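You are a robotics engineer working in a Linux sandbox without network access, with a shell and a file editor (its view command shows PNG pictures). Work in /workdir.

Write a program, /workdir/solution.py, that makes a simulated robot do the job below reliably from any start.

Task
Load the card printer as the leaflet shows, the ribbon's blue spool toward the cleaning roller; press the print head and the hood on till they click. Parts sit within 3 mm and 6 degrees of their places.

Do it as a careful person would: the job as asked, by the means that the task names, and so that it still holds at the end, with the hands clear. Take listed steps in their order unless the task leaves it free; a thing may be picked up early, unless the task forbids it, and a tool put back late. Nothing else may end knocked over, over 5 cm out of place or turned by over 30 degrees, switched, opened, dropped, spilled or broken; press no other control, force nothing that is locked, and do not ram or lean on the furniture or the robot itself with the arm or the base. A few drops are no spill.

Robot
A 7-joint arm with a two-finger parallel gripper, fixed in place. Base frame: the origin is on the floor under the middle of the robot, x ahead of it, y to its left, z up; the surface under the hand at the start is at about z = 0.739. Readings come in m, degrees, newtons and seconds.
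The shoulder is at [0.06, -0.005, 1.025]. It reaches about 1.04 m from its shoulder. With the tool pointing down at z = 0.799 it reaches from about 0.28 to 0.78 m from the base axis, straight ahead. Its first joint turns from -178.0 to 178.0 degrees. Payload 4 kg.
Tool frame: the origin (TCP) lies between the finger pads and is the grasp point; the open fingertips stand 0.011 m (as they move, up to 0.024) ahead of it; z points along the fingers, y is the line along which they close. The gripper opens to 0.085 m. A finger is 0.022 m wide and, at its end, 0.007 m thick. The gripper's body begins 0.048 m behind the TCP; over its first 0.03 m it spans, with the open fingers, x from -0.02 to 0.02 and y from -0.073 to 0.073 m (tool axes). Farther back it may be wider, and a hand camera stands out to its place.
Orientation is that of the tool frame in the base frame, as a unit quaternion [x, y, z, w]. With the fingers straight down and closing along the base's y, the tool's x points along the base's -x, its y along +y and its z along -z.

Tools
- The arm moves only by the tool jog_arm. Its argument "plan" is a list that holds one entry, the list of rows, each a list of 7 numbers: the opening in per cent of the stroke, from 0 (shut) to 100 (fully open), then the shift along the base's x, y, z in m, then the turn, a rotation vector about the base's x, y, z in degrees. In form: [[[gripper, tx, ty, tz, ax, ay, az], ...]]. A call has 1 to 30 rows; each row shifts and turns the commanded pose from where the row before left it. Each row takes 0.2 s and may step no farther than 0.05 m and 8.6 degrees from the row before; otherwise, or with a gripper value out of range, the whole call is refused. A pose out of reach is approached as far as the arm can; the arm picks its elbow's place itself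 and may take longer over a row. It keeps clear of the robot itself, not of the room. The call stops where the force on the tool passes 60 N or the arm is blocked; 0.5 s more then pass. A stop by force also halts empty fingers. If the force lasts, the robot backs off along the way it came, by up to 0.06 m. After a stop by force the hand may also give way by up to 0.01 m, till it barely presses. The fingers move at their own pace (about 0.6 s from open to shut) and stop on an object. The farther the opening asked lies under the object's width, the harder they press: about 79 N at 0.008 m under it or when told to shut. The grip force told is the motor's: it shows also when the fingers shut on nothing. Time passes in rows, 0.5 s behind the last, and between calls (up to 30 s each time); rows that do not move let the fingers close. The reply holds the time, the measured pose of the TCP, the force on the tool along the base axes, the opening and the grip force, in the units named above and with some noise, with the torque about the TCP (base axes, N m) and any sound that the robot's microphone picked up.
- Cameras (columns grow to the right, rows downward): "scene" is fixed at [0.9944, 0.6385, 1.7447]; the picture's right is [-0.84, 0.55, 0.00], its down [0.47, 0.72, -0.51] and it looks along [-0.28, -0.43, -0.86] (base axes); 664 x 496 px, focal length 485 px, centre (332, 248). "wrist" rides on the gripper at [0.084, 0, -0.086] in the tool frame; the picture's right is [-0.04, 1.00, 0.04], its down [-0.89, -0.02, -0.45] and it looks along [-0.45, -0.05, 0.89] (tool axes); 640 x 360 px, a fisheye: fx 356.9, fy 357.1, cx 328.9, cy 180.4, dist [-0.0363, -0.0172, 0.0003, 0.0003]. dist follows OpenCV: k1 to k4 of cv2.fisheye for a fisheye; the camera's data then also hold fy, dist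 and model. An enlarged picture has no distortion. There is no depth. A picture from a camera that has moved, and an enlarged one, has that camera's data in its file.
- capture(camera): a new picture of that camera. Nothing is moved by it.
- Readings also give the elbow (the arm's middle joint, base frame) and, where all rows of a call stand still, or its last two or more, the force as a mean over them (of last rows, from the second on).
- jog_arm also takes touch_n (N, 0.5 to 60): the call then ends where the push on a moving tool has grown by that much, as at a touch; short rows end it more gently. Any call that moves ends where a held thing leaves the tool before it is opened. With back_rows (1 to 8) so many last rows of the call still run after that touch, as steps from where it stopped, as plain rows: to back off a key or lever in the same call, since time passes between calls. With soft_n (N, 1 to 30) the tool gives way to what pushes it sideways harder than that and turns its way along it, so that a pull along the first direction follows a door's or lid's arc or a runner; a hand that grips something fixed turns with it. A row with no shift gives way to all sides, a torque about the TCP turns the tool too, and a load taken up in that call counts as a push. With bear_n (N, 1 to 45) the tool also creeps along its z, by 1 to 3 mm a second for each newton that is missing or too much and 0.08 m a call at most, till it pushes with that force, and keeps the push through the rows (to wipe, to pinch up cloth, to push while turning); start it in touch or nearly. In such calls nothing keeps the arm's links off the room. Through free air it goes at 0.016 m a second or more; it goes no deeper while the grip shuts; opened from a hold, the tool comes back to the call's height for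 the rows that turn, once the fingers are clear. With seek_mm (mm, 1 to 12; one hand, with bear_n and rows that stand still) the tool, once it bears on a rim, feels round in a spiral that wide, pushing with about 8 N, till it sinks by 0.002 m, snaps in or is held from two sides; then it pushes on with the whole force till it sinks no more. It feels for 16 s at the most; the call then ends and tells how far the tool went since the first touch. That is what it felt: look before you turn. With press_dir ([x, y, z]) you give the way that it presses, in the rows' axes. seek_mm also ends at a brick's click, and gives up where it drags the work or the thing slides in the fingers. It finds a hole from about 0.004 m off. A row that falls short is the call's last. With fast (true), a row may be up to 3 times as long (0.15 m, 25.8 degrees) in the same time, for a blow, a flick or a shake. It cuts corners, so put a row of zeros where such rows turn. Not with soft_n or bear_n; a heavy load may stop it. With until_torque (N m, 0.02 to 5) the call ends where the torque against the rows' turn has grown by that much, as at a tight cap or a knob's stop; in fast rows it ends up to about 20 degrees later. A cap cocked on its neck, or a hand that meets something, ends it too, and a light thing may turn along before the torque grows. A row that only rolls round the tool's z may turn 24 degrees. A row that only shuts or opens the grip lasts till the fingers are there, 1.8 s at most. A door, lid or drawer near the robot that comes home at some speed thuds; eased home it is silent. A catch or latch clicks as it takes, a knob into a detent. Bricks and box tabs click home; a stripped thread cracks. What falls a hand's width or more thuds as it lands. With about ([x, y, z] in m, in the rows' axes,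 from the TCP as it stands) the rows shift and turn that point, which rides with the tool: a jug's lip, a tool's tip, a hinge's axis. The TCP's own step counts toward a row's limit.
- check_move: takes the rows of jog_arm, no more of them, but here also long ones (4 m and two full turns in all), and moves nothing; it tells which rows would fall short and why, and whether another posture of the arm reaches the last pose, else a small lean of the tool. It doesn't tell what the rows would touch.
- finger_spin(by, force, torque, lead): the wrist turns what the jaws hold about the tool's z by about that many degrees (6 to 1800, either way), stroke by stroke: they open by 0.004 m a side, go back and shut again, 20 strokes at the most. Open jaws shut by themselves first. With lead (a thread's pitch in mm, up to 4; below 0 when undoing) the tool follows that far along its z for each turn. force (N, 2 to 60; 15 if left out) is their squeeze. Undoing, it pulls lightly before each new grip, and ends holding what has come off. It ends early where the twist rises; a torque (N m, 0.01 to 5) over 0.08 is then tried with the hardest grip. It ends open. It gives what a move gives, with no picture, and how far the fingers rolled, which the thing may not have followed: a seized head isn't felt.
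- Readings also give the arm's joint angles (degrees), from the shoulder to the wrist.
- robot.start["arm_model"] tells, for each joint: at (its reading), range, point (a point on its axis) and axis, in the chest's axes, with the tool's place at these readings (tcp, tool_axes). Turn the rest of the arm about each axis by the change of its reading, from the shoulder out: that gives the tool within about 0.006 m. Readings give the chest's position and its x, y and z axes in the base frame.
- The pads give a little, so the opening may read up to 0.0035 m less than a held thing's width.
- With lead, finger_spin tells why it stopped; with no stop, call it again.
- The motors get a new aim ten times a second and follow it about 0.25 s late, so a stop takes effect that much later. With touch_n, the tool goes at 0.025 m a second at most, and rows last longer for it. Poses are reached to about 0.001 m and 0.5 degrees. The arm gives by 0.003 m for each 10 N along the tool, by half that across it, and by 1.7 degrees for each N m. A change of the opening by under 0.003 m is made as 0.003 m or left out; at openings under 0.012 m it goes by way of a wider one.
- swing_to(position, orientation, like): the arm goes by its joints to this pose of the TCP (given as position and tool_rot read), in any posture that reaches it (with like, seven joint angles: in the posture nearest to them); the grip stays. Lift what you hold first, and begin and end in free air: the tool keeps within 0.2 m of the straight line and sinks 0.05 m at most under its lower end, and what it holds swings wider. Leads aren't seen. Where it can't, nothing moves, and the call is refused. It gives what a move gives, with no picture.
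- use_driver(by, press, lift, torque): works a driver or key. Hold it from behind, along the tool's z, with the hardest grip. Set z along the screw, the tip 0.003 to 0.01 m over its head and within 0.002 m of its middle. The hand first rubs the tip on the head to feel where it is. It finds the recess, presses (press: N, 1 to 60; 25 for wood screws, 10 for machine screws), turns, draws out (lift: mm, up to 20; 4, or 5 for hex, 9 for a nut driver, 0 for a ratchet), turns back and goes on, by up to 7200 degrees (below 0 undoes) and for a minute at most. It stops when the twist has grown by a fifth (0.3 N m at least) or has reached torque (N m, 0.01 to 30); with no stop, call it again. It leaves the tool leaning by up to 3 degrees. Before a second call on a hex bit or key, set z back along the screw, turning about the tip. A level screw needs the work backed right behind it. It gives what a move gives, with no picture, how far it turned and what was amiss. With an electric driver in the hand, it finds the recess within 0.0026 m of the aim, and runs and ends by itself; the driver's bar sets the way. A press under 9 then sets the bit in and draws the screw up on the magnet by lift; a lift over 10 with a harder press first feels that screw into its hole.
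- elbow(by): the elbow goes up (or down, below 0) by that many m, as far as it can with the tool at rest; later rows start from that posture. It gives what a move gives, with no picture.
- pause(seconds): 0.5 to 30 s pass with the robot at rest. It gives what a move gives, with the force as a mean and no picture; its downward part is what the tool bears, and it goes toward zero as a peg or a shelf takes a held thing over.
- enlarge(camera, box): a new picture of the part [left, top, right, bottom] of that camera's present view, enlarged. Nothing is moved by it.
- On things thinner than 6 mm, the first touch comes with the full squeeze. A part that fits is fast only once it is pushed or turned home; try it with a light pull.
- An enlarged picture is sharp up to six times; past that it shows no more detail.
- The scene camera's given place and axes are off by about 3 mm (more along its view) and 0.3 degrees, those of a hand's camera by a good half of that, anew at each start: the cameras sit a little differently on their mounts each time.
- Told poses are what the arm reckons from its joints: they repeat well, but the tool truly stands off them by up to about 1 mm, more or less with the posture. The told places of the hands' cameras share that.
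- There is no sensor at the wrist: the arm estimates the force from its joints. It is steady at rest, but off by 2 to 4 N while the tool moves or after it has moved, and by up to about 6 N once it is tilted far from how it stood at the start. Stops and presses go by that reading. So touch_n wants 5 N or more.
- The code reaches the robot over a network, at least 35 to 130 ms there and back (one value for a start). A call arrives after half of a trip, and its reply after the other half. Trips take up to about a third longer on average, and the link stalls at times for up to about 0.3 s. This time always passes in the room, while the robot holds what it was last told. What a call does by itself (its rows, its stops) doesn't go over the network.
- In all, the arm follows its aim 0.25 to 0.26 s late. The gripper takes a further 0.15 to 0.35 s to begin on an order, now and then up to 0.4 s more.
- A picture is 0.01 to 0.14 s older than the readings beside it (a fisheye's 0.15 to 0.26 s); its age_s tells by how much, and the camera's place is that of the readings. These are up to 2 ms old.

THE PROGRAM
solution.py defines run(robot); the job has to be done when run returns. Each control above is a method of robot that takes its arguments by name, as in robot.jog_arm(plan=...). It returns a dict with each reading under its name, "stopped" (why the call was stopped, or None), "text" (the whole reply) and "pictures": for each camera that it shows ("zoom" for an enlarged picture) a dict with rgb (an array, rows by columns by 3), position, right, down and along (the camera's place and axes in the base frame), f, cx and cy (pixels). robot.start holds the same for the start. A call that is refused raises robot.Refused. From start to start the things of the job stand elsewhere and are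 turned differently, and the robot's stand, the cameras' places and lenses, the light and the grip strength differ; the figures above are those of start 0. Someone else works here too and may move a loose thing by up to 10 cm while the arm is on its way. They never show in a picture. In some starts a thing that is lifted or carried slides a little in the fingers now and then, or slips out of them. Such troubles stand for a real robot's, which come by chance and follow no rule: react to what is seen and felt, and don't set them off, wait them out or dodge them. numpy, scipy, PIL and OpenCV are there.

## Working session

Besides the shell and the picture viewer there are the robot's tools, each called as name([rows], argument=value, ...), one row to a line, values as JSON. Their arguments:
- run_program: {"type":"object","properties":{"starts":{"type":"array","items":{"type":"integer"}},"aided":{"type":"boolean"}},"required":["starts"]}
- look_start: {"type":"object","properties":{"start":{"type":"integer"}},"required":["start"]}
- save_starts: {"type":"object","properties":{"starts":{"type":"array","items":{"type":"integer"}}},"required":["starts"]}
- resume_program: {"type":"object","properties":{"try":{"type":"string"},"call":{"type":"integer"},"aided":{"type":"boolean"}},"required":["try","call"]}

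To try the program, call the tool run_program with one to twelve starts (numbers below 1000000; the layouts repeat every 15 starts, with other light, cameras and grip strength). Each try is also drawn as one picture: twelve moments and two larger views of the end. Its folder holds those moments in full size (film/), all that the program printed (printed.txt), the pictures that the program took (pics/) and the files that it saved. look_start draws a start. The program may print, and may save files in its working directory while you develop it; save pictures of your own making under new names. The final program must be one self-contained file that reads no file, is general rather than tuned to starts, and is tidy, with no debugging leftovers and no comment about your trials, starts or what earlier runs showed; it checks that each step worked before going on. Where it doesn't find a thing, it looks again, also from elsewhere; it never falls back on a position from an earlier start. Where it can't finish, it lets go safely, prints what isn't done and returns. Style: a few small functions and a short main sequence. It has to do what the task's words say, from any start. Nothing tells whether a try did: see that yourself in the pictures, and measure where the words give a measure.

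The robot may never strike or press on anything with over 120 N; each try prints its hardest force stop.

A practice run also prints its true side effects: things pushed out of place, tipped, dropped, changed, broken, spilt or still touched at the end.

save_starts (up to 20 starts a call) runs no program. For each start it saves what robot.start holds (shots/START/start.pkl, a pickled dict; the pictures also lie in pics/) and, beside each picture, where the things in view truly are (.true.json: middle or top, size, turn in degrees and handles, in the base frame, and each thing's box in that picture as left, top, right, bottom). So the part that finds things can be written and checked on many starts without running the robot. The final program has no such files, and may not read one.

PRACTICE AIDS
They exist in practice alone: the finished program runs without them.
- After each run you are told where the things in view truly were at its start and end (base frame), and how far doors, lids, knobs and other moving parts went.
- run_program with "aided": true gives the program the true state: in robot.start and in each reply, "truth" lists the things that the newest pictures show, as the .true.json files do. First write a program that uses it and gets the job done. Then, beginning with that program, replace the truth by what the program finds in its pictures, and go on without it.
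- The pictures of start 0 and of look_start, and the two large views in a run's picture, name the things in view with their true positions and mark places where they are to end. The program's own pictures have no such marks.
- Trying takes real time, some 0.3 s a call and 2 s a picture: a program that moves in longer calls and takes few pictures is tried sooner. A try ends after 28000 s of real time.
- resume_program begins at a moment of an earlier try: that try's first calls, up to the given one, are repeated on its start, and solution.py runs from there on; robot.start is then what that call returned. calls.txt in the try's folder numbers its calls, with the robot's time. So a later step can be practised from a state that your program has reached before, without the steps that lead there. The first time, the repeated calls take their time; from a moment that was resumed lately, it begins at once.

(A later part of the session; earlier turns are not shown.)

```bash
cd /workdir/dev && cat p5_bench.py p6_plan.py
```

```text
# ---------------------------------------------------------------- the bench: what stands where, and ways round it

@lru_cache(maxsize=None)
def hand_points(gap):
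    """Points over the hand, and the clearance that each of them needs."""
    shape = hand_shape(gap)
    sharp = shape.edges[(shape.edges[:, 2] * shape.edges[:, 3]).sum(1) < 0.8, 0]
    points = np.r_[shape.corners, sharp[::2], shape.skin[:250]]
    return points, np.clip((fingertip(gap) * MM - points[:, 2] - 0.03) / 8, 1.2 * MM, 8 * MM)


class Bench:
    def __init__(self, robot):
        self.robot, self.arm = robot, Arm(robot)
        self.shapes = {name: Shape(pieces) for name, pieces in PIECES.items()}
        self.mounts = {"wrist": np.eye(4), "scene": np.eye(4)}
        self.table_colours, self.things, self.overview, self.done = {}, {}, [], []
        self.load = self.refuge = None
        self.table, self.scale = 0.739, 0.98
        self.table_axes, self.table_spans = np.eye(3)[:2], np.array([(0.1, 1.2), (-1.1, 1.1)])
        self.camera = inv(self.arm.tool) @ camera_pose(robot.start["pictures"]["wrist"])

    def besides(self, *names):
        return [thing for name, thing in self.things.items() if name not in names]

    def inside(self, points):
        """How far points lie within the table's sides, and within its ends."""
        along = points @ self.table_axes.T
        return np.minimum(along - self.table_spans[:, 0], self.table_spans[:, 1] - along)

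    def spots(self, spacing):
        spots = grid(np.array([0.65, 0, self.table]), 0.55, 1.1, spacing)
        return spots[self.inside(spots).min(1) > 0]

    def seats(self, name):
        x, z = np.multiply(PARTS[name].seat, MM * self.scale)
        return [self.things["printer"].pose @ shift(x, 0, z) @ turn(z=way_round) for way_round in PARTS[name].turns]

    def seated(self, part):
        return any(part.near(seat, 3 * MM, 6) for seat in self.seats(part.name))

    def sunk(self, part):
        """How deep a part is in its pocket."""
        above_seat = part.foot - self.seats(part.name)[0][:3, 3]
        return max(0, PARTS[part.name].depth * MM - above_seat[2]) * (norm(above_seat[:2]) < 0.02)

    def on_table(self, thing):
        return thing.foot[2] < self.table + 8 * MM

    def note(self, thing):
        """Notes a thing's place; what is in the printer goes along with it."""
        if thing.name == "printer":
            move = thing.pose @ inv(self.things["printer"].pose)
            self.things.update({name: self.things[name].at(move @ self.things[name].pose) for name in self.done})
        self.things[thing.name] = thing

    def look(self, camera="wrist", whole=False, at=None, radius=0.25):
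        """Takes a picture: the camera's whole view, its middle, or what lies round a point."""
        start = self.robot.start["pictures"][camera]
        size = np.array(start["rgb"].shape[1::-1])
        if whole:
            middle, half = size / 2, size / 2
        elif at is None:
            middle, half = np.array([start["cx"], start["cy"]]), start["f"] * np.array([0.72, 0.4])
        else:
            middle = View(camera, start, self.mounts[camera], None, None).project(at)
            half = radius * start["f"] / norm(at - start["position"]) * size / size[1]
        half = np.minimum(half, size / 2)
        middle = np.clip(middle, half, size - half)
        reply = self.robot.enlarge(camera=camera, box=[int(edge) for edge in (*(middle - half), *(middle + half))])
        view = View(camera, reply["pictures"]["zoom"], self.mounts[camera], self.arm.limbs(), self.table_colours.get(camera))
        if view.table_colour is None:
            pixels = view.project(grid(np.array([0.65, 0.05, self.table]), 0.25, 0.45, 0.01))
            colours = view.image[view.cells(pixels[view.frames(pixels)])]
            greenness = colours[:, 1] / (colours.sum(1) + 30)
            view.table_colour = self.table_colours[camera] = np.median(colours[greenness > np.percentile(greenness, 40)], 0)
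        return view

    def slack(self, joints, tool, opening, obstacles, load=None):
        """The least room to spare round the arm, the hand and a load, whose pose is in the tool frame."""
        shoulder, elbow, wrist = self.arm.skeleton(joints)[0]
        points, needs = hand_points(round(min(opening, STROKE)))
        links = np.r_[spread(shoulder, elbow, 0.015), spread(elbow, wrist, 0.015), spread(wrist, wrist + 0.11 * tool[:3, 2], 0.015)]
        points, needs = np.r_[apply(tool, points), links], np.r_[needs, np.full(len(links), LINK_RADIUS)]
        if load:
            carried = apply(tool, load.outward(np.r_[load.shape.skin[:150], load.shape.edges[::8, 0]]))
            points, needs = np.r_[points, carried], np.r_[needs, np.zeros(len(carried))]
        distances = np.min([points[:, 2] - self.table, self.inside(points)[:, 1] - 0.03, room(points, obstacles)], 0)
        return (distances - needs).min()

    def slack_at(self, tool, opening, obstacles):
        return self.slack(self.arm.postures(tool[None])[0], tool, opening, obstacles)

    def route(self, start, end):
        """Postures from start to end that go no higher than it takes to clear everything, above all with a load."""
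        @lru_cache(maxsize=None)
        def slack(*joints):
            tool = self.arm.skeleton(np.array(joints))[1]
            return self.slack(np.array(joints), tool, max(self.arm.gap, self.arm.opening), self.besides(), self.load)

        def clear(path, margin):
            return all(slack(*joints) > margin for a, b in zip(path, path[1:]) for joints in spread(a, b, 3))

        def cost(option):
            margin, (first, _), (last, _) = option
            return max(first, last) + (first + last) / 4 - margin * (6 if self.load else 30)

        for margin, (_, up), (_, down) in sorted(product((0.025, 0.012, 0), *map(self.arm.ways_up, (start, end))), key=cost):
            if all(clear(way, min(margin, slack(*way[0]) - 2 * MM)) for way in (up, down)) and clear([up[2], down[2]], margin):
                path = [*up, *np.linspace(up[2], down[2], int(abs(end[0] - start[0]) // 50) + 2), *down[::-1]]
                return [b for a, b in zip(path, path[1:]) if norm(b - a) > 0.01]
        raise Setback("there is no clear way for the arm")

    def travel(self, tool):
        for joints in self.route(self.arm.joints, self.arm.nearest_posture(tool)):
            if not self.arm.swing(joints):
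                raise Setback(f"the arm was stopped on its way: {self.arm.reading['stopped']}")
        self.arm.settle()

    def withdraw(self):
        """Takes the hand high above the table."""
        self.travel(shift(0.6, self.arm.tool[1, 3] / 2, 1.17) @ turn(y=-17) @ turn(x=180))

    def look_down_on(self, point, distance, heading=0, slant=(0, 0), lowest=0.0):
        """Looks at a point with the hand's camera, as nearly as possible with that heading and slant (degrees)."""
        outward = np.degrees(np.arctan2(point[1], point[0]))
        options = np.array(list(product(range(-180, 180, 15), range(-45, 46, 15), range(-45, 46, 15), (0, 0.06, 0.12))))
        tools = np.array([shift(*point) @ turn(z=outward) @ turn(x + slant[0], y + slant[1]) @ shift(z=distance + extra)
                          @ turn(z=heading + yaw - 90) @ turn(x=180) @ inv(self.camera) for yaw, x, y, extra in options])
        costs = self.arm.strain(tools) + norm(options * (0.3, 1, 1, 150), axis=1)
        for i in np.argsort(costs)[:np.isfinite(costs).sum()]:
            if tools[i, 2, 3] > lowest and self.slack_at(tools[i], STROKE, self.besides()) > 0.02:
                self.travel(tools[i])
                return self.look()
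        raise Setback("there is no place to look from")

    def find_table(self):
        """Finds the table's edges from high above it; a wall may stand at either of its ends."""
        self.arm.rise(max(0.0, 1.13 - self.arm.tool[2, 3]), speed=0.15)
        self.withdraw()
        views = [self.look(whole=True), self.look("scene", whole=True)]
        self.table_axes, self.table_spans = table_edges(np.array([*self.arm.tool[:2, 3], self.table]), views)

    def scan(self, heading):
        """Pictures of the whole table from high above it."""
        ys = np.linspace(*np.clip(self.table_spans[1] + (0.3, -0.3), -0.55, 0.55), 3)
        self.overview = [self.look_down_on(np.array([0.58, y, self.table]), 0.52, heading, lowest=1.1)
                         for y in sorted(ys, reverse=bool(self.arm.tool[1, 3] > ys.mean()))]
        self.overview.append(self.look("scene", whole=True))
        return self.overview

    def accept(self, finds, needed=FOUND, enough=SURE):
        """Goes through pairs of likeness and thing till one is good enough, and notes the best; False if it won't do."""
        best = (0, None)
        for find in finds:
            best = max(best, find, key=itemgetter(0))
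            if best[0] > enough:
                break
        if best[0] > needed:
            self.note(best[1])
        return best[0] > needed

    def refine(self, thing, views):
        return track(thing, SLIDING if self.on_table(thing) else FREE, views, self.besides(thing.name))

    def confirm(self, thing, views):
        """Looks for a thing close to where it is expected, and notes its place; False if it isn't seen."""
        return self.accept([self.refine(thing, views)], CONFIRMED)

    def search(self, thing, views, spots):
        """The best find for a thing that rests on one of the spots."""
        others = self.besides(thing.name)
        candidates = [guess for attitude in ATTITUDES.get(thing.name, [UPRIGHT])
                      for guess in guesses(thing, attitude, spots, views, others, 6)]
        return self.refine(best_fit(candidates, SLIDING, views, others)[1], views) if candidates else (0, None)

    def search_table(self, name):
        return self.search(Thing(name, self.shapes[name], UPRIGHT, self.scale), self.overview, self.spots(0.006))

    def search_nearby(self, thing, views):
        """Finds for a thing where it was, and then on the table round about."""
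        yield self.refine(thing, views)
        yield self.search(thing, views, grid(np.array([*thing.middle[:2], self.table]), 0.2, 0.2, max(0.005, thing.radius / 20)))

    def search_fallen(self, thing, views):
        """The best find for a thing round about in any attitude, also on top of others."""
        others = self.besides(thing.name)
        novel = [view.discounting(others) for view in views]
        spots = grid(np.array([*thing.middle[:2], self.table]), 0.18, 0.18, 0.008)
        raised = np.concatenate([spots + height * UP for height in np.arange(0.011, 0.125, 0.011)])
        spots = np.r_[spots, raised[room(raised, self.besides(thing.name, "leaflet")) < thing.radius / 3]]
        spots = spots[(room(spots + 0.03 * UP, others) > 0) & (self.inside(spots).min(1) > 0)]
        candidates = [guess for attitude in TUMBLED
                      for guess in guesses(thing, attitude, spots, novel, [], 20 if attitude is UPRIGHT else 5, apart=0)
                      if (room(guess.outward(guess.shape.skin[:100]), others) < -5 * MM).mean() < 0.15]
        score, found = close_in(candidates, novel, others) if candidates else (0, None)
        return track(found, FREE, views, others) if score > FOUND else (0, None)

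    def check_on(self, things, views):
        """Follows up those of the things that the first picture should show, but doesn't."""
        for thing in things:
            shown = views[0].shows(thing.outward(thing.shape.skin[:100]), self.besides(thing.name))
            if shown.mean() > 0.5 and likeness(thing, views[:1], self.besides(thing.name)) < SURE:
                self.accept(self.search_nearby(thing, views), SURE)

    def search_unsized(self, name, views, scales):
        others = self.besides(name)
        candidates = [guess for scale in scales for guess in
                      guesses(Thing(name, self.shapes[name], np.eye(4), scale), np.eye(4), self.spots(0.012), views, others, 3)]
        score, found = best_fit(candidates, UNSIZED, views, others, (20, 15, 12, 9, 7, 5, 3, 2, 1))
        if score < FOUND:
            raise Setback(f"the {name} is not to be seen")
        self.things[name] = found
        return found

    def calibrate(self, views, leeway, cameras):
        """Measures the printer, and with it the parts' size, the table's height and the cameras' true places."""
        printer, others = self.things["printer"], self.besides("printer")
        for reaches in ((12, 10, 8, 6, 5, 4), (3, 2, 1.5, 1, 1, 1)):
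            printer, = fit({printer: leeway}, views, others, reaches, {camera: MOUNT_ERROR[camera] for camera in cameras})
        if sum(likeness(printer, [view], others) < SURE for view in views) > 1:
            raise Setback("the pictures do not agree on the printer's place")
        self.things["printer"], self.scale, self.table = printer, printer.scale, printer.pose[2, 3]
        self.mounts.update({view.camera: view.mount for view in views})
        for view in self.overview:
            view.mount = self.mounts[view.camera]

    def survey(self, heading):
        """Finds the table and everything on it."""
        self.find_table()
        printer = self.search_unsized("printer", self.scan(heading), [0.98])
        from_afar = self.look("scene", at=printer.middle, radius=0.22)
        spots = grid(printer.pose[:3, 3], 0.04, 0.04, 0.004)
        seen = best_fit([printer, *guesses(printer, printer.pose, spots, [from_afar], [], 3)], SLIDING, [from_afar], [])[1]
        from_afar.mount = inv(from_afar.told) @ printer.pose @ inv(seen.pose) @ from_afar.pose
        self.calibrate([from_afar], FIXED, ["scene"])
        leaflet = self.search_unsized("leaflet", self.overview, [1.03, 1.12])
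        deck = printer.outward(np.array([-0.03, 0, 0.088]))
        views = [self.look_down_on(deck, 0.27, side, slant) for side, slant in
                 ((-140, (0, 0)), (-70, (20, -15)), (0, (0, 15)), (0, (0, -25)), (70, (-20, -15)), (140, (0, 0)))]
        self.calibrate([*self.overview[:3], *views, from_afar], UNSIZED, ["wrist", "scene"])
        self.note(*fit({leaflet: UNSIZED}, self.overview, self.besides("leaflet")))
        for name in sorted(ATTITUDES, key=lambda name: -self.shapes[name].size.prod()):
            self.accept([self.search_table(name)])


# ---------------------------------------------------------------- choosing grips

STAND_OFF = shift(z=-0.06)
HOVER = 0.035
EASY, DETOUR = 130, 70  # the cost of a plan that needs no second thought, and that of setting a part down on the way
MAKESHIFT = 150         # the cost of not using a handle
WIDE, NARROW = 22, 8    # how much wider than a handle the jaws open to take it and to leave it, in mm


@dataclass(frozen=True, eq=False)
class Grip:
    tool: np.ndarray    # the tool's pose in the part's frame
    width: float
    squeeze: float
    skew: float         # by how much the closing jaws may turn the part
    cost: float


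def handle_grips(handle, closing, shape, scale):
    """Grips cost less the more of the pads bears on the handle, and the nearer to its middle."""
    middle = shift(*np.multiply(handle.middle, scale * MM))
    rim = shape.corners[shape.corners[:, 2] > shape.size[2] - MM, :2] / MM - handle.middle
    rim = np.clip(rim, np.negative(handle.halves), handle.halves) * scale
    half, along = abs(rim @ turn(z=closing)[:2, :2]).max(0)
    skew = (closing + 45) % 90 - 45 if np.ptp(handle.halves) else 0
    for floor, tilt, share in product(handle.floors, range(-115, 116, 5), np.linspace(-1, 1, 11)):
        height = floor * scale + 11 * abs(np.sin(np.radians(tilt)))
        tip = middle @ turn(z=closing - 90) @ shift(share * along * MM, 0, height * MM) @ turn(y=tilt) @ turn(x=180)
        bearing = [shape.distance(apply(tip, PAD + (0, side * (half - 1) * MM, 0)) / scale) < 0 for side in (-1, 1)]
        bite = np.sum(bearing, 1).min()
        if bite >= 8:
            lever = norm(apply(inv(middle) @ tip, PAD[np.any(bearing, 0)].mean(0))[:2]) / MM
            cost = handle.cost + 1000 / bite + lever + abs(skew)
            for flip in (0, 180):
                yield Grip(tip @ turn(z=flip) @ shift(z=-fingertip(2 * half) * MM), 2 * half, handle.squeeze, skew, cost)


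def body_grips(shape, scale):
    """Makeshift grips across any two opposite faces, for a part that lies so that its handle is of no use."""
    sturdy, patch = ~np.isin(shape.paints, (PINK, CYAN, PALE)), (1.5 * shape.spacing / MM) ** 2
    for closing, tilt, share in product((UPRIGHT, turn(z=90), turn(x=90)), range(0, 360, 10), np.linspace(-0.9, 0.9, 13)):
        line = shift(*shape.middle * scale) @ closing @ turn(y=tilt) @ shift(x=share * shape.radius * scale)
        x, y, z = apply(inv(line), shape.skin * scale).T / MM
        between, facing = abs(x) < 12, shape.normals @ line[:3, 1]
        for depth in z[between].min() + np.array([14, 22, 30]) if between.any() else ():
            held = between & (z < depth)
            low, high = y[held].min(), y[held].max()
            bearing = held & sturdy & [(facing < -0.99) & (y < low + 1.2), (facing > 0.99) & (y > high - 1.2)]
            area = bearing.sum(1).min() * patch
            if area > 50 and high - low < STROKE - NARROW:
                tip = line @ shift(0, (low + high) / 2 * MM, (depth - fingertip(high - low)) * MM)
                for flip in (0, 180):
                    yield Grip(tip @ turn(z=flip), high - low, 4, 0, MAKESHIFT + 4000 / area + abs(share) * shape.radius / MM)


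@lru_cache(maxsize=None)
def grips(name, shape, scale):
    """All grips in which nothing but the pads touches the part."""
    part = Thing(name, shape, UPRIGHT, scale)
    found = [grip for handle in PARTS[name].handles for closing in handle.closings
             for grip in handle_grips(handle, closing, shape, scale)] + list(body_grips(shape, scale))
    return [grip for grip in found if part.distance(apply(grip.tool, hand_points(round(grip.width + 4))[0]), 2 * MM).min() > MM]


class Place:
    """A part in one pose, with the cost of going on from there and of using each grip there."""

    def __init__(self, bench, part, gape, onward=0.0, exact=False):
        self.bench, self.part, self.gape, self.onward, self.checked = bench, part, gape, onward, {}
        self.grips = grips(part.name, part.shape, part.scale)
        tools = part.pose @ np.array([grip.tool for grip in self.grips])
        self.lift, self.joints = shift(z=bench.sunk(part) + HOVER), np.nan_to_num(bench.arm.postures(tools))
        tilts = np.degrees(np.arccos(-tools[:, 2, 2].clip(-1, 1)))
        lowest = np.array([(hand_shape(round(grip.width)).corners @ tool[2, :3]).min() for grip, tool in zip(self.grips, tools)])
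        usable = (tilts < 82) & (tools[:, 2, 3] + lowest > bench.table) & [not (exact and grip.skew) for grip in self.grips]
        strains = np.mean([bench.arm.strain(station) for station in (tools, tools @ STAND_OFF, self.lift @ tools)], 0)
        self.efforts = np.where(usable, strains + (tilts / 8) ** 2, np.inf)
        if exact:
            self.efforts[usable] += 100 * self.hidden_shares((tools[usable] @ bench.camera)[:, :3, 3])

    def hidden_shares(self, eyes):
        """How much of the part other things hide from each of these eyes while it hangs just over its pocket."""
        lift = (self.bench.sunk(self.part) + 4 * MM) * UP
        points = self.part.outward(self.part.shape.skin[:12]) + lift
        return np.any([[other.hides(eyes + lift, point) for point in points]
                       for other in self.bench.besides(self.part.name)], 0).mean(0)

    def allows(self, i):
        """Whether the hand has room for that grip: at the part, drawn back from it, and with the part lifted."""
        if i not in self.checked:
            grip, others = self.grips[i], self.bench.besides(self.part.name)
            at = self.part.pose @ grip.tool
            self.checked[i] = all(self.bench.slack_at(tool, grip.width + gape, obstacles) > 0 for tool, gape, obstacles in (
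                (at, self.gape, [*others, self.part]), (at, 4, others), (at @ STAND_OFF, self.gape, others), (self.lift @ at, 0, others)))
        return self.checked[i]


def best_move(start, ends):
    """The cheapest way to take a part from one place to one of the others: its cost, grip and end."""
    costs = np.array([end.onward + end.efforts + norm(end.joints - start.joints, axis=1) / 20 for end in ends])
    costs += start.efforts + [grip.cost for grip in start.grips]
    for end, i in np.c_[np.unravel_index(costs.argsort(None)[:np.isfinite(costs).sum()], costs.shape)]:
        if start.checked.get(i, True) and ends[end].allows(i) and start.allows(i):
            return costs[end, i], start.grips[i], ends[end].part.pose
    return np.inf, None, None


def free_spots(bench, part):
    """Spots on the bare table where a part could be set down, the handiest first."""
    spots = bench.spots(0.02)
    disc = (part.radius + 0.015) * np.array([turn(z=angle)[:3, 0] * share for angle in range(0, 360, 20) for share in (0.5, 1)])
    space = np.minimum(bench.inside(spots).min(1), room(spots + 0.02 * UP, bench.besides(part.name), 0.2))
    vacant = (bare(spots[:, None] + disc, bench.overview) > 0.3) | (norm(spots[:, None] + disc - part.middle, axis=-1) < part.radius)
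    costs = abs(norm((spots - bench.arm.shoulder)[:, :2], axis=1) - 0.55) + norm(spots - part.middle, axis=1) / 4 - space
    costs[(space < part.radius + 0.015) | (vacant.mean(1) < 0.9)] = np.inf
    while np.isfinite(costs.min()):
        spot = spots[costs.argmin()]
        costs[norm(spots - spot, axis=1) < 0.08] = np.inf
        yield spot


def leaning_in(part, seat, lean):
    """The part in its seat, leaning about the middle of the pocket with its low edge on the floor."""
    middle = shift(z=PARTS[part.name].depth / 2 * MM)
    part = part.at(seat @ middle @ turn(x=lean) @ inv(middle))
    return part.at(shift(z=seat[2, 3] - part.foot[2]) @ part.pose)


def way_stations(part):
    """The attitudes by which a part may be brought upright, the last one first."""
    if part.pose[2, 2] > 0.7:
        return [UPRIGHT]
    if abs(part.pose[2, 0]) > 0.7:
        return [UPRIGHT, turn(y=-90 * np.sign(part.pose[2, 0]))]
    leaning = turn(*35 * unit(np.cross(part.pose[2, :3], UP)))
    return [UPRIGHT, leaning, ON_SIDE, inv(ON_SIDE), part.pose]


def plan(bench, part):
    """A grip and a goal for a part: its seat or, where no good grip gets it there, a place to take it up anew."""
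    start = Place(bench, part, WIDE)
    seats = [Place(bench, leaning_in(part, seat, lean), NARROW, 20 * abs(lean), exact=True)
             for seat in bench.seats(part.name) for lean in PARTS[part.name].leans]
    cost, grip, goal = best_move(start, seats)
    for count, spot in enumerate(islice(free_spots(bench, part), 8)):
        if cost < EASY + count * DETOUR or not any(map(start.allows, np.flatnonzero(np.isfinite(start.efforts)))):
            break
        ends = seats
        for attitude in way_stations(part):
            stops = [Place(bench, part.resting(turn(z=yaw) @ attitude, spot), WIDE) for yaw in range(0, 360, 30)]
            for stop in stops:
                stop.onward = DETOUR + best_move(stop, ends)[0]
            ends = ends + stops
        cost, grip, goal = min((cost, grip, goal), best_move(start, ends), key=itemgetter(0))
    if not grip:
        raise Setback("it can't be reached")
    return grip, goal
```

```bash
cd /workdir/dev && cat p7_job.py p8_run.py p9_debug.py p9_drop.txt
```

```text
# ---------------------------------------------------------------- the steps

HEADINGS = (0, 0, 0, 60, -60, 120, -120) * 2    # one for each go at a part: the side from which the camera looks
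HARDEST_PRESS = 52


def look_for(bench, name, heading):
    """Finds for a part: near where it was last seen, then also from two more sides, then anywhere on the table."""
    if part := bench.things.get(name):
        views = [bench.look_down_on(part.middle, 0.3, heading), bench.look("scene", at=part.middle)]
        bench.check_on(bench.besides(name, *bench.done), views)
        yield from bench.search_nearby(part, views)
        views += [bench.look_down_on(part.middle, 0.36, heading, (slant, 0)) for slant in (-25, 25)]
        yield bench.search_fallen(part, views)
    bench.scan(heading)
    yield bench.search_table(name)


def pick(bench, part, grip):
    """Takes a part up, looking twice on the way whether it still lies there."""
    arm = bench.arm
    arm.set_jaws(grip.width + WIDE)
    bench.travel(part.pose @ grip.tool @ STAND_OFF)
    for tolerance in (10, 5):
        if not (bench.confirm(part, [bench.look()]) and bench.things[part.name].near(part.pose, tolerance * MM, tolerance)):
            raise Setback("it no longer lies where it was seen")
        part = bench.things[part.name]
        if not arm.glide(part.pose @ grip.tool, touch_n=8):
            raise Setback("the fingers met something on the way to it")
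    arm.set_jaws(grip.width - grip.squeeze)
    if not (arm.holding and (grip.skew or abs(arm.gap - grip.width) < 4)):
        raise Setback("the jaws did not close on its handle")
    if grip.skew:
        turned = [part.at(part.pose @ turn(z=share * grip.skew)) for share in np.linspace(0, 1, 5)]
        part = best_fit(turned, SLIDING, [bench.look()], bench.besides(part.name))[1]
    bench.load, bench.refuge = part.at(inv(arm.tool) @ part.pose), part.pose
    del bench.things[part.name]
    arm.rise(bench.sunk(part) + HOVER, speed=0.02, touch_n=10)
    if "force" in (arm.reading["stopped"] or "") or not arm.holding:
        raise Setback("it did not come up with the hand")


def sight_load(bench):
    """Measures how the load sits in the fingers; what the printer shows of the arm's own error is counted in."""
    arm, printer = bench.arm, bench.things["printer"]
    if not arm.holding:
        raise Setback("it slipped out of the fingers")
    part = bench.load.at(arm.tool @ bench.load.pose)
    views = [bench.look(), bench.look("scene", at=part.middle, radius=0.13)]
    score, part = track(part, FREE, views, bench.besides())
    if score < CONFIRMED:
        raise Setback("it does not sit in the fingers as it should")
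    if printer.distance(part.middle[None], 0.15)[0] < 0.12:
        printer, = fit({printer: SLIDING}, views, [part, *bench.besides("printer")], (3, 2, 1.5))
        part, printer = fit({part: FREE, printer: SLIDING}, views, bench.besides("printer"), (1.5, 1.5, 1, 1, 1), ARM_ERROR)
        bench.note(printer)
    bench.load = part.at(inv(arm.tool) @ part.pose)


def let_go(bench, gape):
    """Takes the pressure off, opens the jaws by that much and draws the hand back."""
    arm = bench.arm
    arm.ease()
    if bench.load:
        bench.note(bench.load.at(arm.tool @ bench.load.pose))
        bench.load = None
    arm.set_jaws(arm.gap + gape)
    arm.glide(arm.tool @ STAND_OFF)


def set_down(bench, goal):
    """Stands the load on the table, turned as it hangs once it is over its goal."""
    arm, part = bench.arm, bench.load.at(goal)
    bench.travel(shift(z=bench.sunk(part) + HOVER) @ goal @ inv(bench.load.pose))
    bench.refuge = goal
    sight_load(bench)
    yaw = difference(goal, arm.tool @ bench.load.pose)[1][2]
    target = part.resting(turn(z=yaw) @ goal, part.foot).pose @ inv(bench.load.pose)
    arm.glide(shift(z=bench.sunk(part) + HOVER / 2) @ target)
    arm.glide(shift(z=-4 * MM) @ target, speed=0.015, touch_n=8)
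    let_go(bench, WIDE)


def press(arm, free_force, hardest, lowest):
    """Pushes straight down, ever harder, till something clicks or the tool is that low; False if neither comes."""
    for _ in range(30):
        if arm.clicked or arm.tool[2, 3] < lowest:
            return True
        force = arm.force - free_force
        step = np.r_[force[:2] / 6, -np.clip((hardest - force[2]) / 3, 1.5, 3)] * MM
        if force[2] > hardest or not arm.glide(shift(*step) @ arm.tool):
            break
    return arm.clicked


def lower(arm, goal, part):
    """Lowers the tool to a pose, pressing hard only if the part has to click in there; False if it doesn't get home."""
    free_force, arm.clicked, height = arm.force, False, goal[2, 3]
    arm.glide(shift(z=-4 * MM) @ goal, speed=0.015, touch_n=14)
    home = press(arm, free_force, 10, height + (12 if part.clicks else np.clip(part.depth / 2, 2.5, 4)) * MM)
    if home and part.clicks:
        home = press(arm, free_force, HARDEST_PRESS, height - 6 * MM) and arm.clicked
    arm.ease()
    return home


def insert(bench, goal):
    """Carries the load over its seat, lines it up by sight, lowers it, presses it home if need be, and lets go."""
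    arm, name, printer = bench.arm, bench.load.name, bench.things["printer"]
    depth, in_printer = bench.sunk(bench.load.at(goal)), inv(printer.pose) @ goal

    def target(height):
        return shift(z=height) @ bench.things["printer"].pose @ in_printer @ inv(bench.load.pose)

    bench.check_on([printer], [bench.look("scene", at=printer.middle)])
    bench.travel(target(depth + HOVER))
    sight_load(bench)
    arm.glide(target(depth + HOVER - 5 * MM))
    for _ in range(3):
        if not arm.glide(target(depth + 5 * MM), touch_n=12):
            raise Setback("it met something above its seat")
        sight_load(bench)
        arm.line_up(target(depth + 4 * MM))
        if lower(arm, target(0), PARTS[name]):
            return let_go(bench, NARROW)
    raise Setback("it does not go home in its seat")


def check_seat(bench, name):
    """Looks whether a part that has just been let go sits in its place."""
    part = bench.things[name]
    views = [bench.look(), bench.look("scene", at=part.middle, radius=0.13)]
    if not (bench.confirm(part, views) and bench.seated(bench.things[name])):
        raise Setback("it does not sit in its place")


def recover(bench):
    """Leaves the hand empty and clear after a setback; a load goes to the table, if it can to where it last lay."""
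    arm = bench.arm
    arm.settle()
    if bench.load and arm.holding:
        part = bench.load.at(bench.refuge)
        if not bench.on_table(part):
            part = part.resting(part.pose, next(free_spots(bench, part), part.foot))
        with suppress(Setback, bench.robot.Refused):
            return set_down(bench, part.pose)
        if arm.holding:
            arm.rise(bench.table - arm.tool[2, 3], touch_n=8)
    let_go(bench, NARROW)


def review(bench):
    """Looks whether a mishap has moved the printer or unseated a loose part, which is then no longer done."""
    printer = bench.things["printer"]
    views = [bench.look_down_on(printer.middle, 0.38), bench.look("scene", at=printer.middle)]
    bench.confirm(printer, views)
    for name in list(takewhile(lambda name: not PARTS[name].clicks, reversed(bench.done))):
        if bench.accept([bench.refine(bench.things[name], views)]) and not bench.seated(bench.things[name]):
            bench.done.remove(name)


def next_part(bench):
    return next((name for name in PARTS if name not in bench.done), None)


def move(bench, name, heading, setbacks):
    """Takes a part to its seat, or to a stop on the way there; it is looked for more closely after each setback."""
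    if setbacks:
        review(bench)
        if next_part(bench) != name:
            return
    if not bench.accept(look_for(bench, name, heading), enough=SURE + 0.08 * setbacks):
        raise Setback("it is not to be seen")
    part = bench.things[name]
    if PARTS[name].clicks or not bench.seated(part):
        grip, goal = plan(bench, part)
        pick(bench, part, grip)
        if bench.on_table(part.at(goal)):
            return set_down(bench, goal)
        insert(bench, goal)
        if not PARTS[name].clicks:
            check_seat(bench, name)
    bench.done.append(name)


def load_printer(bench):
    headings, setbacks = {name: list(HEADINGS) for name in PARTS}, dict.fromkeys(PARTS, 0)
    while (name := next_part(bench)) and headings[name]:
        try:
            move(bench, name, headings[name].pop(0), setbacks[name])
        except (Setback, bench.robot.Refused) as setback:
            print(f"{name}: {setback}")
            setbacks[name] += 1
            recover(bench)


def survey(bench):
    for heading in (0, 60, -60):
        try:
            bench.survey(heading)
            return True
        except (Setback, bench.robot.Refused) as setback:
            print(f"survey: {setback}")
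    return False


def run(robot):
    bench = Bench(robot)
    if survey(bench):
        load_printer(bench)
    with suppress(Setback, robot.Refused):
        bench.withdraw()
    missing = [name for name in PARTS if name not in bench.done]
    print("Not done: " + ", ".join(missing) if missing else "The printer is loaded.")
import time, pickle, json, traceback
np.set_printoptions(precision=2, suppress=True, linewidth=170)
class Spy:
    def __init__(s, robot): s._r, s.start, s.Refused, s.calls = robot, robot.start, robot.Refused, []
    def __getattr__(s, name):
        def call(**k):
            import sys
            f, st = sys._getframe(1), []
            while f and len(st) < 5: st.append(f.f_code.co_name); f = f.f_back
            try: r = getattr(s._r, name)(**k)
            except s.Refused as e: s.calls.append((name, k, dict(text='REFUSED ' + str(e)), st)); raise
            s.calls.append((name, k, {a: b for a, b in r.items() if a != 'pictures'}, st)); return r
        return call
_D = dict(views=[], fits=[], notes=[])
_look, _track, _init, _plan, _sight = Bench.look, track, Bench.__init__, plan, sight_load
def _i(b, robot): _D['b'] = b; _init(b, robot)
def _l(b, *a, **k):
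    v = _look(b, *a, **k); v.index = len(_D['views']); _D['views'].append((v.camera, v.limbs[0].pose, b.arm.gap, len(b.robot.calls), b.arm.skeleton(b.arm.joints)[0])); return v
def track(thing, leeway, views, others):
    r = _track(thing, leeway, views, others)
    _D['fits'].append((len(_D['b'].robot.calls), thing.name, thing.pose, r[1].pose, r[0], [v.index for v in views], {t.name: (t.pose, t.scale) for t in others})); return r
def plan(b, part):
    g, goal = _plan(b, part); tl = lambda T: np.degrees(np.arccos(min(1, -(T @ g.tool)[2, 2])))
    _D['notes'].append((len(b.robot.calls), f"PLAN {part.name} w{g.width:.0f} c{g.cost:.0f} tilt {tl(part.pose):.0f}>{tl(goal):.0f} goal {goal[:3, 3].round(3)}")); return g, goal
def sight_load(b):
    old, P = b.load.pose, b.things['printer'].pose; r = _sight(b); d = difference(old, b.load.pose); e = difference(P, b.things['printer'].pose)
    _D['notes'].append((len(b.robot.calls), f"SIGHT in hand {d[0] * 1e3} {d[1]} printer {e[0][:2] * 1e3} {e[1][2]:.2f}")); return r
Bench.look, Bench.__init__ = _l, _i
_run = run
HEADINGS = HEADINGS[:8]
def run(robot):
    spy = Spy(robot)
    try: _run(spy)
    except Exception: traceback.print_exc()
    b = _D.pop('b')
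    pickle.dump(dict(_D, calls=spy.calls, things={n: (t.pose, t.scale) for n, t in b.things.items()}, mounts=b.mounts, spans=b.table_spans, axes=b.table_axes), open('log.pkl', 'wb'))
import random
_travel, _dropped = Bench.travel, set()
def _t(b, tool):
    if b.load and b.load.name not in _dropped:
        name = b.load.name; _dropped.add(name)
        rng = random.Random(f"{name}{b.robot.start['pictures']['scene']['f']}")
        if rng.random() < 0.6:
            path = [b.arm.joints, *b.route(b.arm.joints, b.arm.postures(tool[None])[0])]
            L = [norm(b.arm.skeleton(p)[1][:3, 3] - b.arm.skeleton(q)[1][:3, 3]) for p, q in zip(path, path[1:])]
            left = rng.uniform(0.6, 0.999) * sum(L)
            for p, q, l in zip(path, path[1:], L):
                b.arm.swing(p + (q - p) * min(1, left / max(l, 1e-6))); left -= l
                if left <= 0: break
            was = b.arm.opening; b.arm.set_jaws(b.arm.gap + 8); b.arm.set_jaws(was)
            raise Setback(f"TEST DROP @{len(b.robot.calls)} {(b.things['printer'].inward(b.arm.tool[:3, 3]) * 100).round()}")
    _travel(b, tool)
Bench.travel = _t
```

```bash
cd /workdir/dev && export OMP_NUM_THREADS=1 && cat tr.py fits.py vw.py ed.py off.py && ls /workdir /workdir/tries | head -120
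```

```text
"""trace of a run: tr.py run [from [to]]"""
from u import *
import glob,re
exec(open('p0_head.py').read()); exec(open('p1_geometry.py').read())
np.set_printoptions(precision=1)
r=glob.glob(f'/workdir/runs/{sys.argv[1]}*')[0]; d=pickle.load(open(r+'/log.pkl','rb'))
a=int(sys.argv[2]) if len(sys.argv)>2 else 0; z=int(sys.argv[3]) if len(sys.argv)>3 else 9999
brief=len(sys.argv)<=2
f=lambda v:'['+' '.join(f'{x:.1f}' for x in v)+']'
for i,(n,k,rep,st) in enumerate(d['calls'],1):
    if not a<=i<=z: continue
    snd=re.findall(r'.*(?:heard|REFUSED).*',rep['text'])
    if n!='enlarge' and (not brief or rep.get('stopped') or snd):
        who='<'.join(x for x in st[:3] if x not in('jog',))
        mv=f(np.sum(k['plan'][0],0)[1:4]*1e3)+f" g{k['plan'][0][0][0]*.85:.0f}" if n=='jog_arm' else ''
        print(i,who,mv,*((f(np.array(rep['position'])*1e3),'F'+f(rep['wrist_force']),f"gap{rep['finger_gap']*1e3:.1f}/{rep['gripper_force']:.0f}") if 'position' in rep else ()),(rep.get('stopped') or '')[:60],*snd)
    for c,nm,p0,p1,sc,vs,_ in d['fits']:
        if c==i and (not brief or sc<.5): e=difference(p0,p1); print('   fit',nm,vs,f'{sc:.2f}',f(e[0]*1e3),f(e[1]))
    for c,t in d['notes']:
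        if c==i and (not brief or 'SIGHT' not in t): print('  ',c,re.sub(' +',' ',t))
from u import *
import glob
d=pickle.load(open(glob.glob(f'../runs/{sys.argv[1]}*')[0]+'/log.pkl','rb')); P=d['things']['printer'][0]
for c,nm,p0,p1,sc,vs,_ in d['fits']:
    if sys.argv[2] in nm and int(sys.argv[3])<=c<=int(sys.argv[4]): T=np.linalg.inv(P)@p1; print(c,len(vs),round(sc,2),(T[:3,3]*1e3).round(),Rot.from_matrix(T[:3,:3]).as_euler('ZYX',degrees=True).round())
"""vw.py run call [call...]: overlays of the fits made after those calls"""
from off import *
s,d,V=runviews(sys.argv[1]); ims=[]
import os
Z=int(os.environ.get('Z',400))
for v in V: v.mount=d['mounts'][v.camera]
for c,nm,p0,p1,sc,vs,oth in d['fits']:
    if str(c) in sys.argv[2:] and os.environ.get('N','') in nm:
        t=Thing(nm,SH[nm],p1,d['things']['printer'][1]); O=[Thing(n,SH[n],*x) for n,x in oth.items()]
        for i in vs:
            v=V[i]; crop=int(np.clip(1.6*t.radius*v.focal/norm(t.middle-v.eye),40,v.size.min()//2))
            im=draw(v,[t]+[o for o in O if o.name=='printer'],O,crop=crop,zoom=Z/2/crop); cv2.putText(im,f'{c} {nm} {sc:.2f}/{likeness(t,[v],O):.2f}',(3,14),0,.45,(0,255,255),1); ims.append(im)
mont(ims,'/tmp/a.png',min(len(ims),1280//Z),1,False)
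def sub(f,*pairs):
    s=open('/workdir/dev/'+f).read()
    for a,b in zip(pairs[::2],pairs[1::2]):
        if isinstance(a,tuple):
            i=s.index(a[0]); j=s.index(a[1],i+1) if a[1] else len(s); s=s[:i]+b+s[j:]
        else:
            assert s.count(a)==1,(s.count(a),a); s=s.replace(a,b)
    open('/workdir/dev/'+f,'w').write(s)
"""offline: views of a run"""
from u import *
import glob,time
exec(open('/workdir/dev/lib.py').read())
import col
truepose=col.truepose; HT=col.HT; NAME=col.NAME
def load(f):
    p=json.load(open(f+'.json')); p={k:np.array(v) if isinstance(v,list) else v for k,v in p.items()}; p['rgb']=cv2.imread(f+'.png')[...,::-1].copy(); return p
class Fake:
    class Refused(Exception): pass
    def __init__(s,st): s.start=st
SH={n:Shape(p) for n,p in PIECES.items()}
def truething(s,n):
    T=truepose(s,n,False)
    if T is None: return None
    L=LAY[s%15]; k=L['card printer leaflet']['size'][0]/.392 if n=='leaflet' else L['card printer']['size'][0]/.413
    return Thing(n,SH[n],T,k)
def runviews(r):
    r=glob.glob(f'/workdir/runs/{r}*')[0] if not r.startswith('/') else r
    d=pickle.load(open(r+'/log.pkl','rb')); s=int(r.split('start')[1].strip('/').split('_')[0])
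    fs=sorted(glob.glob(r+'/pics/*zoom.png')); V=[]; tc={}
    for f,(c,hp,gap,*rest) in zip(fs,d['views']):
        v=View(c,load(f[:-4]),np.eye(4),[Thing('hand',hand_shape(round(gap)),hp)]+([link(*rest[1][:2]),link(*rest[1][1:]),link(rest[1][2],rest[1][2]+.11*hp[:3,2])] if len(rest)>1 and np.ndim(rest[1])==2 else []),tc.get(c))
        if c not in tc:
            px=v.project(grid(np.array([0.65,0.05,.739]),0.25,0.45,0.01)); co=v.image[v.cells(px[v.frames(px)])]; g=co[:,1]/(co.sum(1)+30)
            v.table_colour=tc[c]=np.median(co[g>np.percentile(g,40)],0)
        v.file=f; V.append(v)
    return s,d,V
def draw(v,things,others=(),col=(0,0,255),crop=None,zoom=1):
    im=cv2.imread(v.file); im=np.clip((im/np.percentile(im,99.5))**.7*255,0,255).astype(np.uint8)
    o=np.zeros(2)
    if crop:
        c=v.project(things[0].middle); o=np.clip(c-crop,0,v.size-2*crop).astype(int); im=im[o[1]:o[1]+2*crop,o[0]:o[0]+2*crop]
    im=cv2.resize(im,None,fx=zoom,fy=zoom,interpolation=cv2.INTER_CUBIC)
    for t in things:
        e=v.outline(t,[x for x in [*things,*others] if x is not t])
        for q in (v.project(t.outward(e[:,0]))-o+.5)*zoom-.5: cv2.circle(im,tuple(np.round(q).astype(int).tolist()),0 if zoom<2 else 1,col,-1)
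    return im
/workdir:
dev
mont.py
pics
runs
shots
solution.py
start0ls: cannot access '/workdir/tries': No such file or directory
```

```bash
cd /workdir/dev && export OMP_NUM_THREADS=1 && python3 fits.py 023_start25 hood 200 330; cat ../runs/023_start25*/printed.txt; N=hood python3 vw.py 023_start25 251; df -h /workdir | tail -1
```

```text
220 2 0.72 [117. 366.  -0.] [6. 0. 0.]
224 1 0.74 [118. 367.  -0.] [6. 0. 0.]
226 1 0.73 [117. 367.  -0.] [6. 0. 0.]
245 2 0.06 [ 40. 117. 139.] [ 1.  1. -3.]
245 2 0.39 [ 49. 235.  -0.] [65.  0.  0.]
251 4 0.51 [ 55. 232.  24.] [66. -1. 24.]
261 4 0.35 [ 62. 230.  -0.] [-114.   -0.   -0.]
265 1 0.43 [ 54. 233.  24.] [66. -1. 24.]
267 1 0.36 [ 54. 233.  24.] [65. -1. 24.]
281 2 0.31 [ 55. 232.  24.] [66. -1. 24.]
281 2 0.22 [ 49. 235.  -0.] [66.  0.  0.]
288 4 0.49 [ 55. 230.  26.] [66. -1. 23.]
298 4 0.39 [ 62. 230.  -0.] [-114.   -0.   -0.]
302 1 0.46 [ 54. 231.  26.] [65. -1. 23.]
304 1 0.44 [ 54. 231.  26.] [66. -1. 23.]
318 2 0.36 [ 54. 230.  26.] [66. -1. 23.]
318 2 0.23 [ 59. 231.  -0.] [-114.   -0.   -0.]
324 4 0.42 [ 58. 229.   7.] [-114.   -0.   -6.]
hood: TEST DROP @233 [ 3. 12. 19.]
hood: the jaws did not close on its handle
hood: the jaws did not close on its handle
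hood: the jaws did not close on its handle
hood: the jaws did not close on its handle
hood: the jaws did not close on its handle
hood: the jaws did not close on its handle
hood: the jaws did not close on its handle
Not done: hood, card stack, card weight, card catcher
/dev/vda        252G  3.9G   78G   5% /
```

View /tmp/a.png

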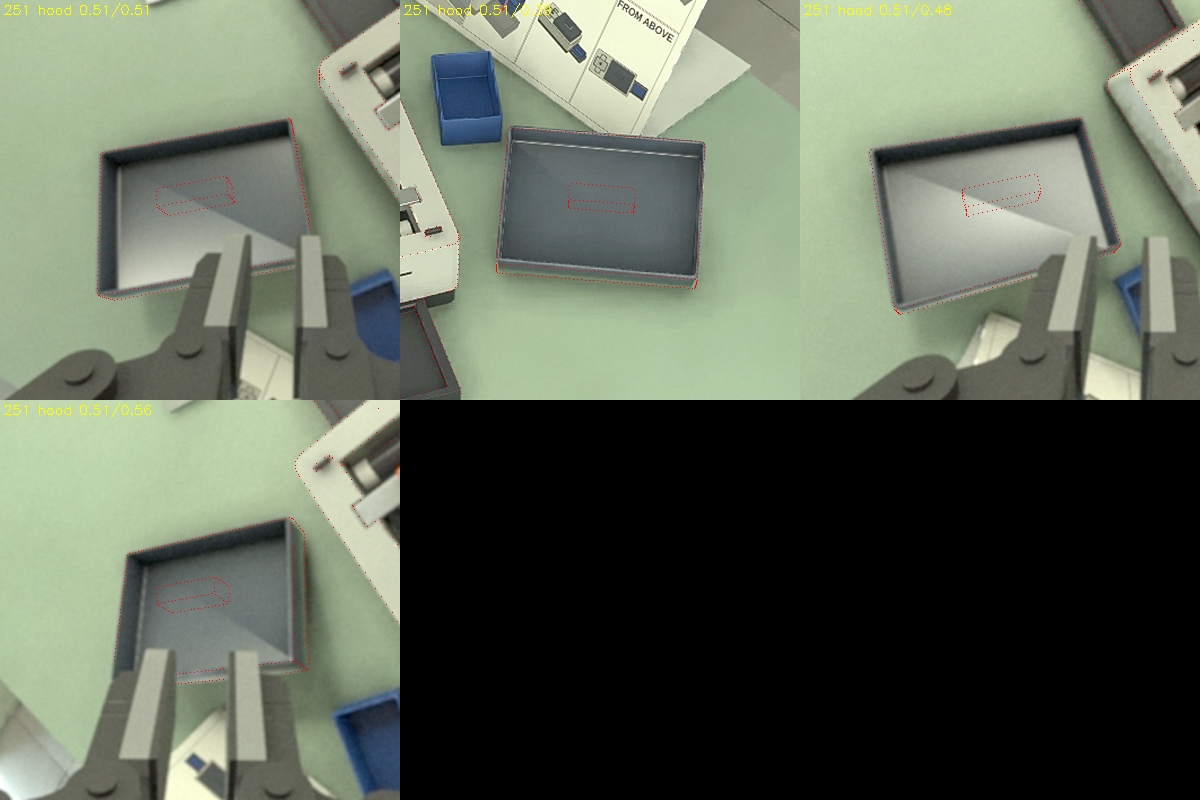

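```bash
cd /workdir/dev && export OMP_NUM_THREADS=1 && cat ../runs/023_start30*/printed.txt; python3 fits.py 023_start30 stack 0 900 | tail -14; python3 fits.py 023_start30 weight 0 900 | tail -8;  cat ../runs/023_start28*/printed.txt;  python3 fits.py 023_start28 stack 0 900 | head -14
```

```text
cleaning roller: TEST DROP @53 [-11.   0.  18.]
print head: TEST DROP @154 [ 5.  3. 22.]
print head: the jaws did not close on its handle
card weight: TEST DROP @360 [-14.  -0.  19.]
card stack: it can't be reached
card stack: it can't be reached
card stack: it can't be reached
card stack: it can't be reached
card stack: it can't be reached
card stack: it can't be reached
card stack: it can't be reached
Not done: card stack, card weight, card catcher
372 2 0.47 [-158.   -1.   49.] [-3.  4. -2.]
384 2 0.47 [-157.   -1.   49.] [-2.  5. -2.]
390 4 0.53 [-157.   -2.   49.] [-180.   -3.    5.]
400 4 0.12 [-439.  555.    0.] [-114.    0.   -0.]
412 2 0.47 [-157.   -2.   49.] [179.  -4.   3.]
429 4 0.17 [-453.  525.    0.] [-108.    0.    0.]
442 2 0.47 [-157.   -1.   49.] [179.  -5.   3.]
459 4 0.2 [-687.   33.   -0.] [-108.    0.    0.]
473 2 0.47 [-157.   -1.   49.] [179.  -5.   2.]
494 4 0.2 [-448.  535.    0.] [-112.    0.   -0.]
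507 2 0.47 [-157.   -1.   49.] [179.  -5.   2.]
526 4 0.12 [-711.  -62.   -0.] [-92.   0.   0.]
539 2 0.47 [-157.   -1.   49.] [179.  -5.   2.]
555 4 0.15 [-446.  542.    0.] [-108.    0.    0.]
412 2 0.16 [-153.   -7.  157.] [180.  -1.   1.]
412 2 0.13 [-44. -50.  -0.] [-172.    0.   -0.]
442 2 0.17 [-153.   -7.  158.] [-180.   -0.    2.]
442 2 0.12 [-48. -51.  -0.] [-173.    0.   -0.]
473 2 0.17 [-153.   -7.  157.] [180.  -1.   1.]
473 2 0.13 [ -4. -45.  -0.] [-180.    0.   -0.]
507 2 0.18 [-153.   -7.  157.] [180.  -1.   1.]
507 2 0.13 [-128.  -49.   -0.] [-173.    0.   -0.]
print head: the arm was stopped on its way: the held thing left the tool; the commanded pose is now the measured one
print head: there is no clear way for the arm
print head: there is no clear way for the arm
print head: there is no clear way for the arm
hood: TEST DROP @281 [ 8. 14. 19.]
card stack: TEST DROP @355 [ 9.  6. 22.]
card stack: it no longer lies where it was seen
card stack: it no longer lies where it was seen
card stack: it no longer lies where it was seen
card stack: it no longer lies where it was seen
card stack: it no longer lies where it was seen
card stack: it no longer lies where it was seen
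card stack: it no longer lies where it was seen
Not done: card stack, card weight, card catcher
34 4 0.91 [370. 229.  -0.] [-138.   -0.    0.]
338 2 0.91 [370. 229.  -0.] [-137.   -0.    0.]
343 1 0.87 [371. 228.  -0.] [-137.   -0.    0.]
345 1 0.81 [371. 228.  -0.] [-138.   -0.    0.]
367 2 0.15 [ 85.  56. 167.] [-164.   -1.   -6.]
367 2 0.25 [106.  77.  -0.] [-8.  0. -0.]
374 4 0.84 [107.  73.  40.] [ -27.  -89. -151.]
379 1 0.69 [107.  72.  40.] [ -26.  -89. -151.]
381 1 0.0 [106.  73.  40.] [ -27.  -89. -151.]
394 2 0.87 [107.  73.  40.] [ -27.  -89. -151.]
399 1 0.72 [107.  73.  40.] [ -27.  -89. -151.]
401 1 0.0 [106.  73.  40.] [ -27.  -89. -151.]
414 2 0.87 [107.  73.  40.] [ -27.  -89. -151.]
419 1 0.72 [107.  73.  40.] [ -27.  -89. -151.]
```

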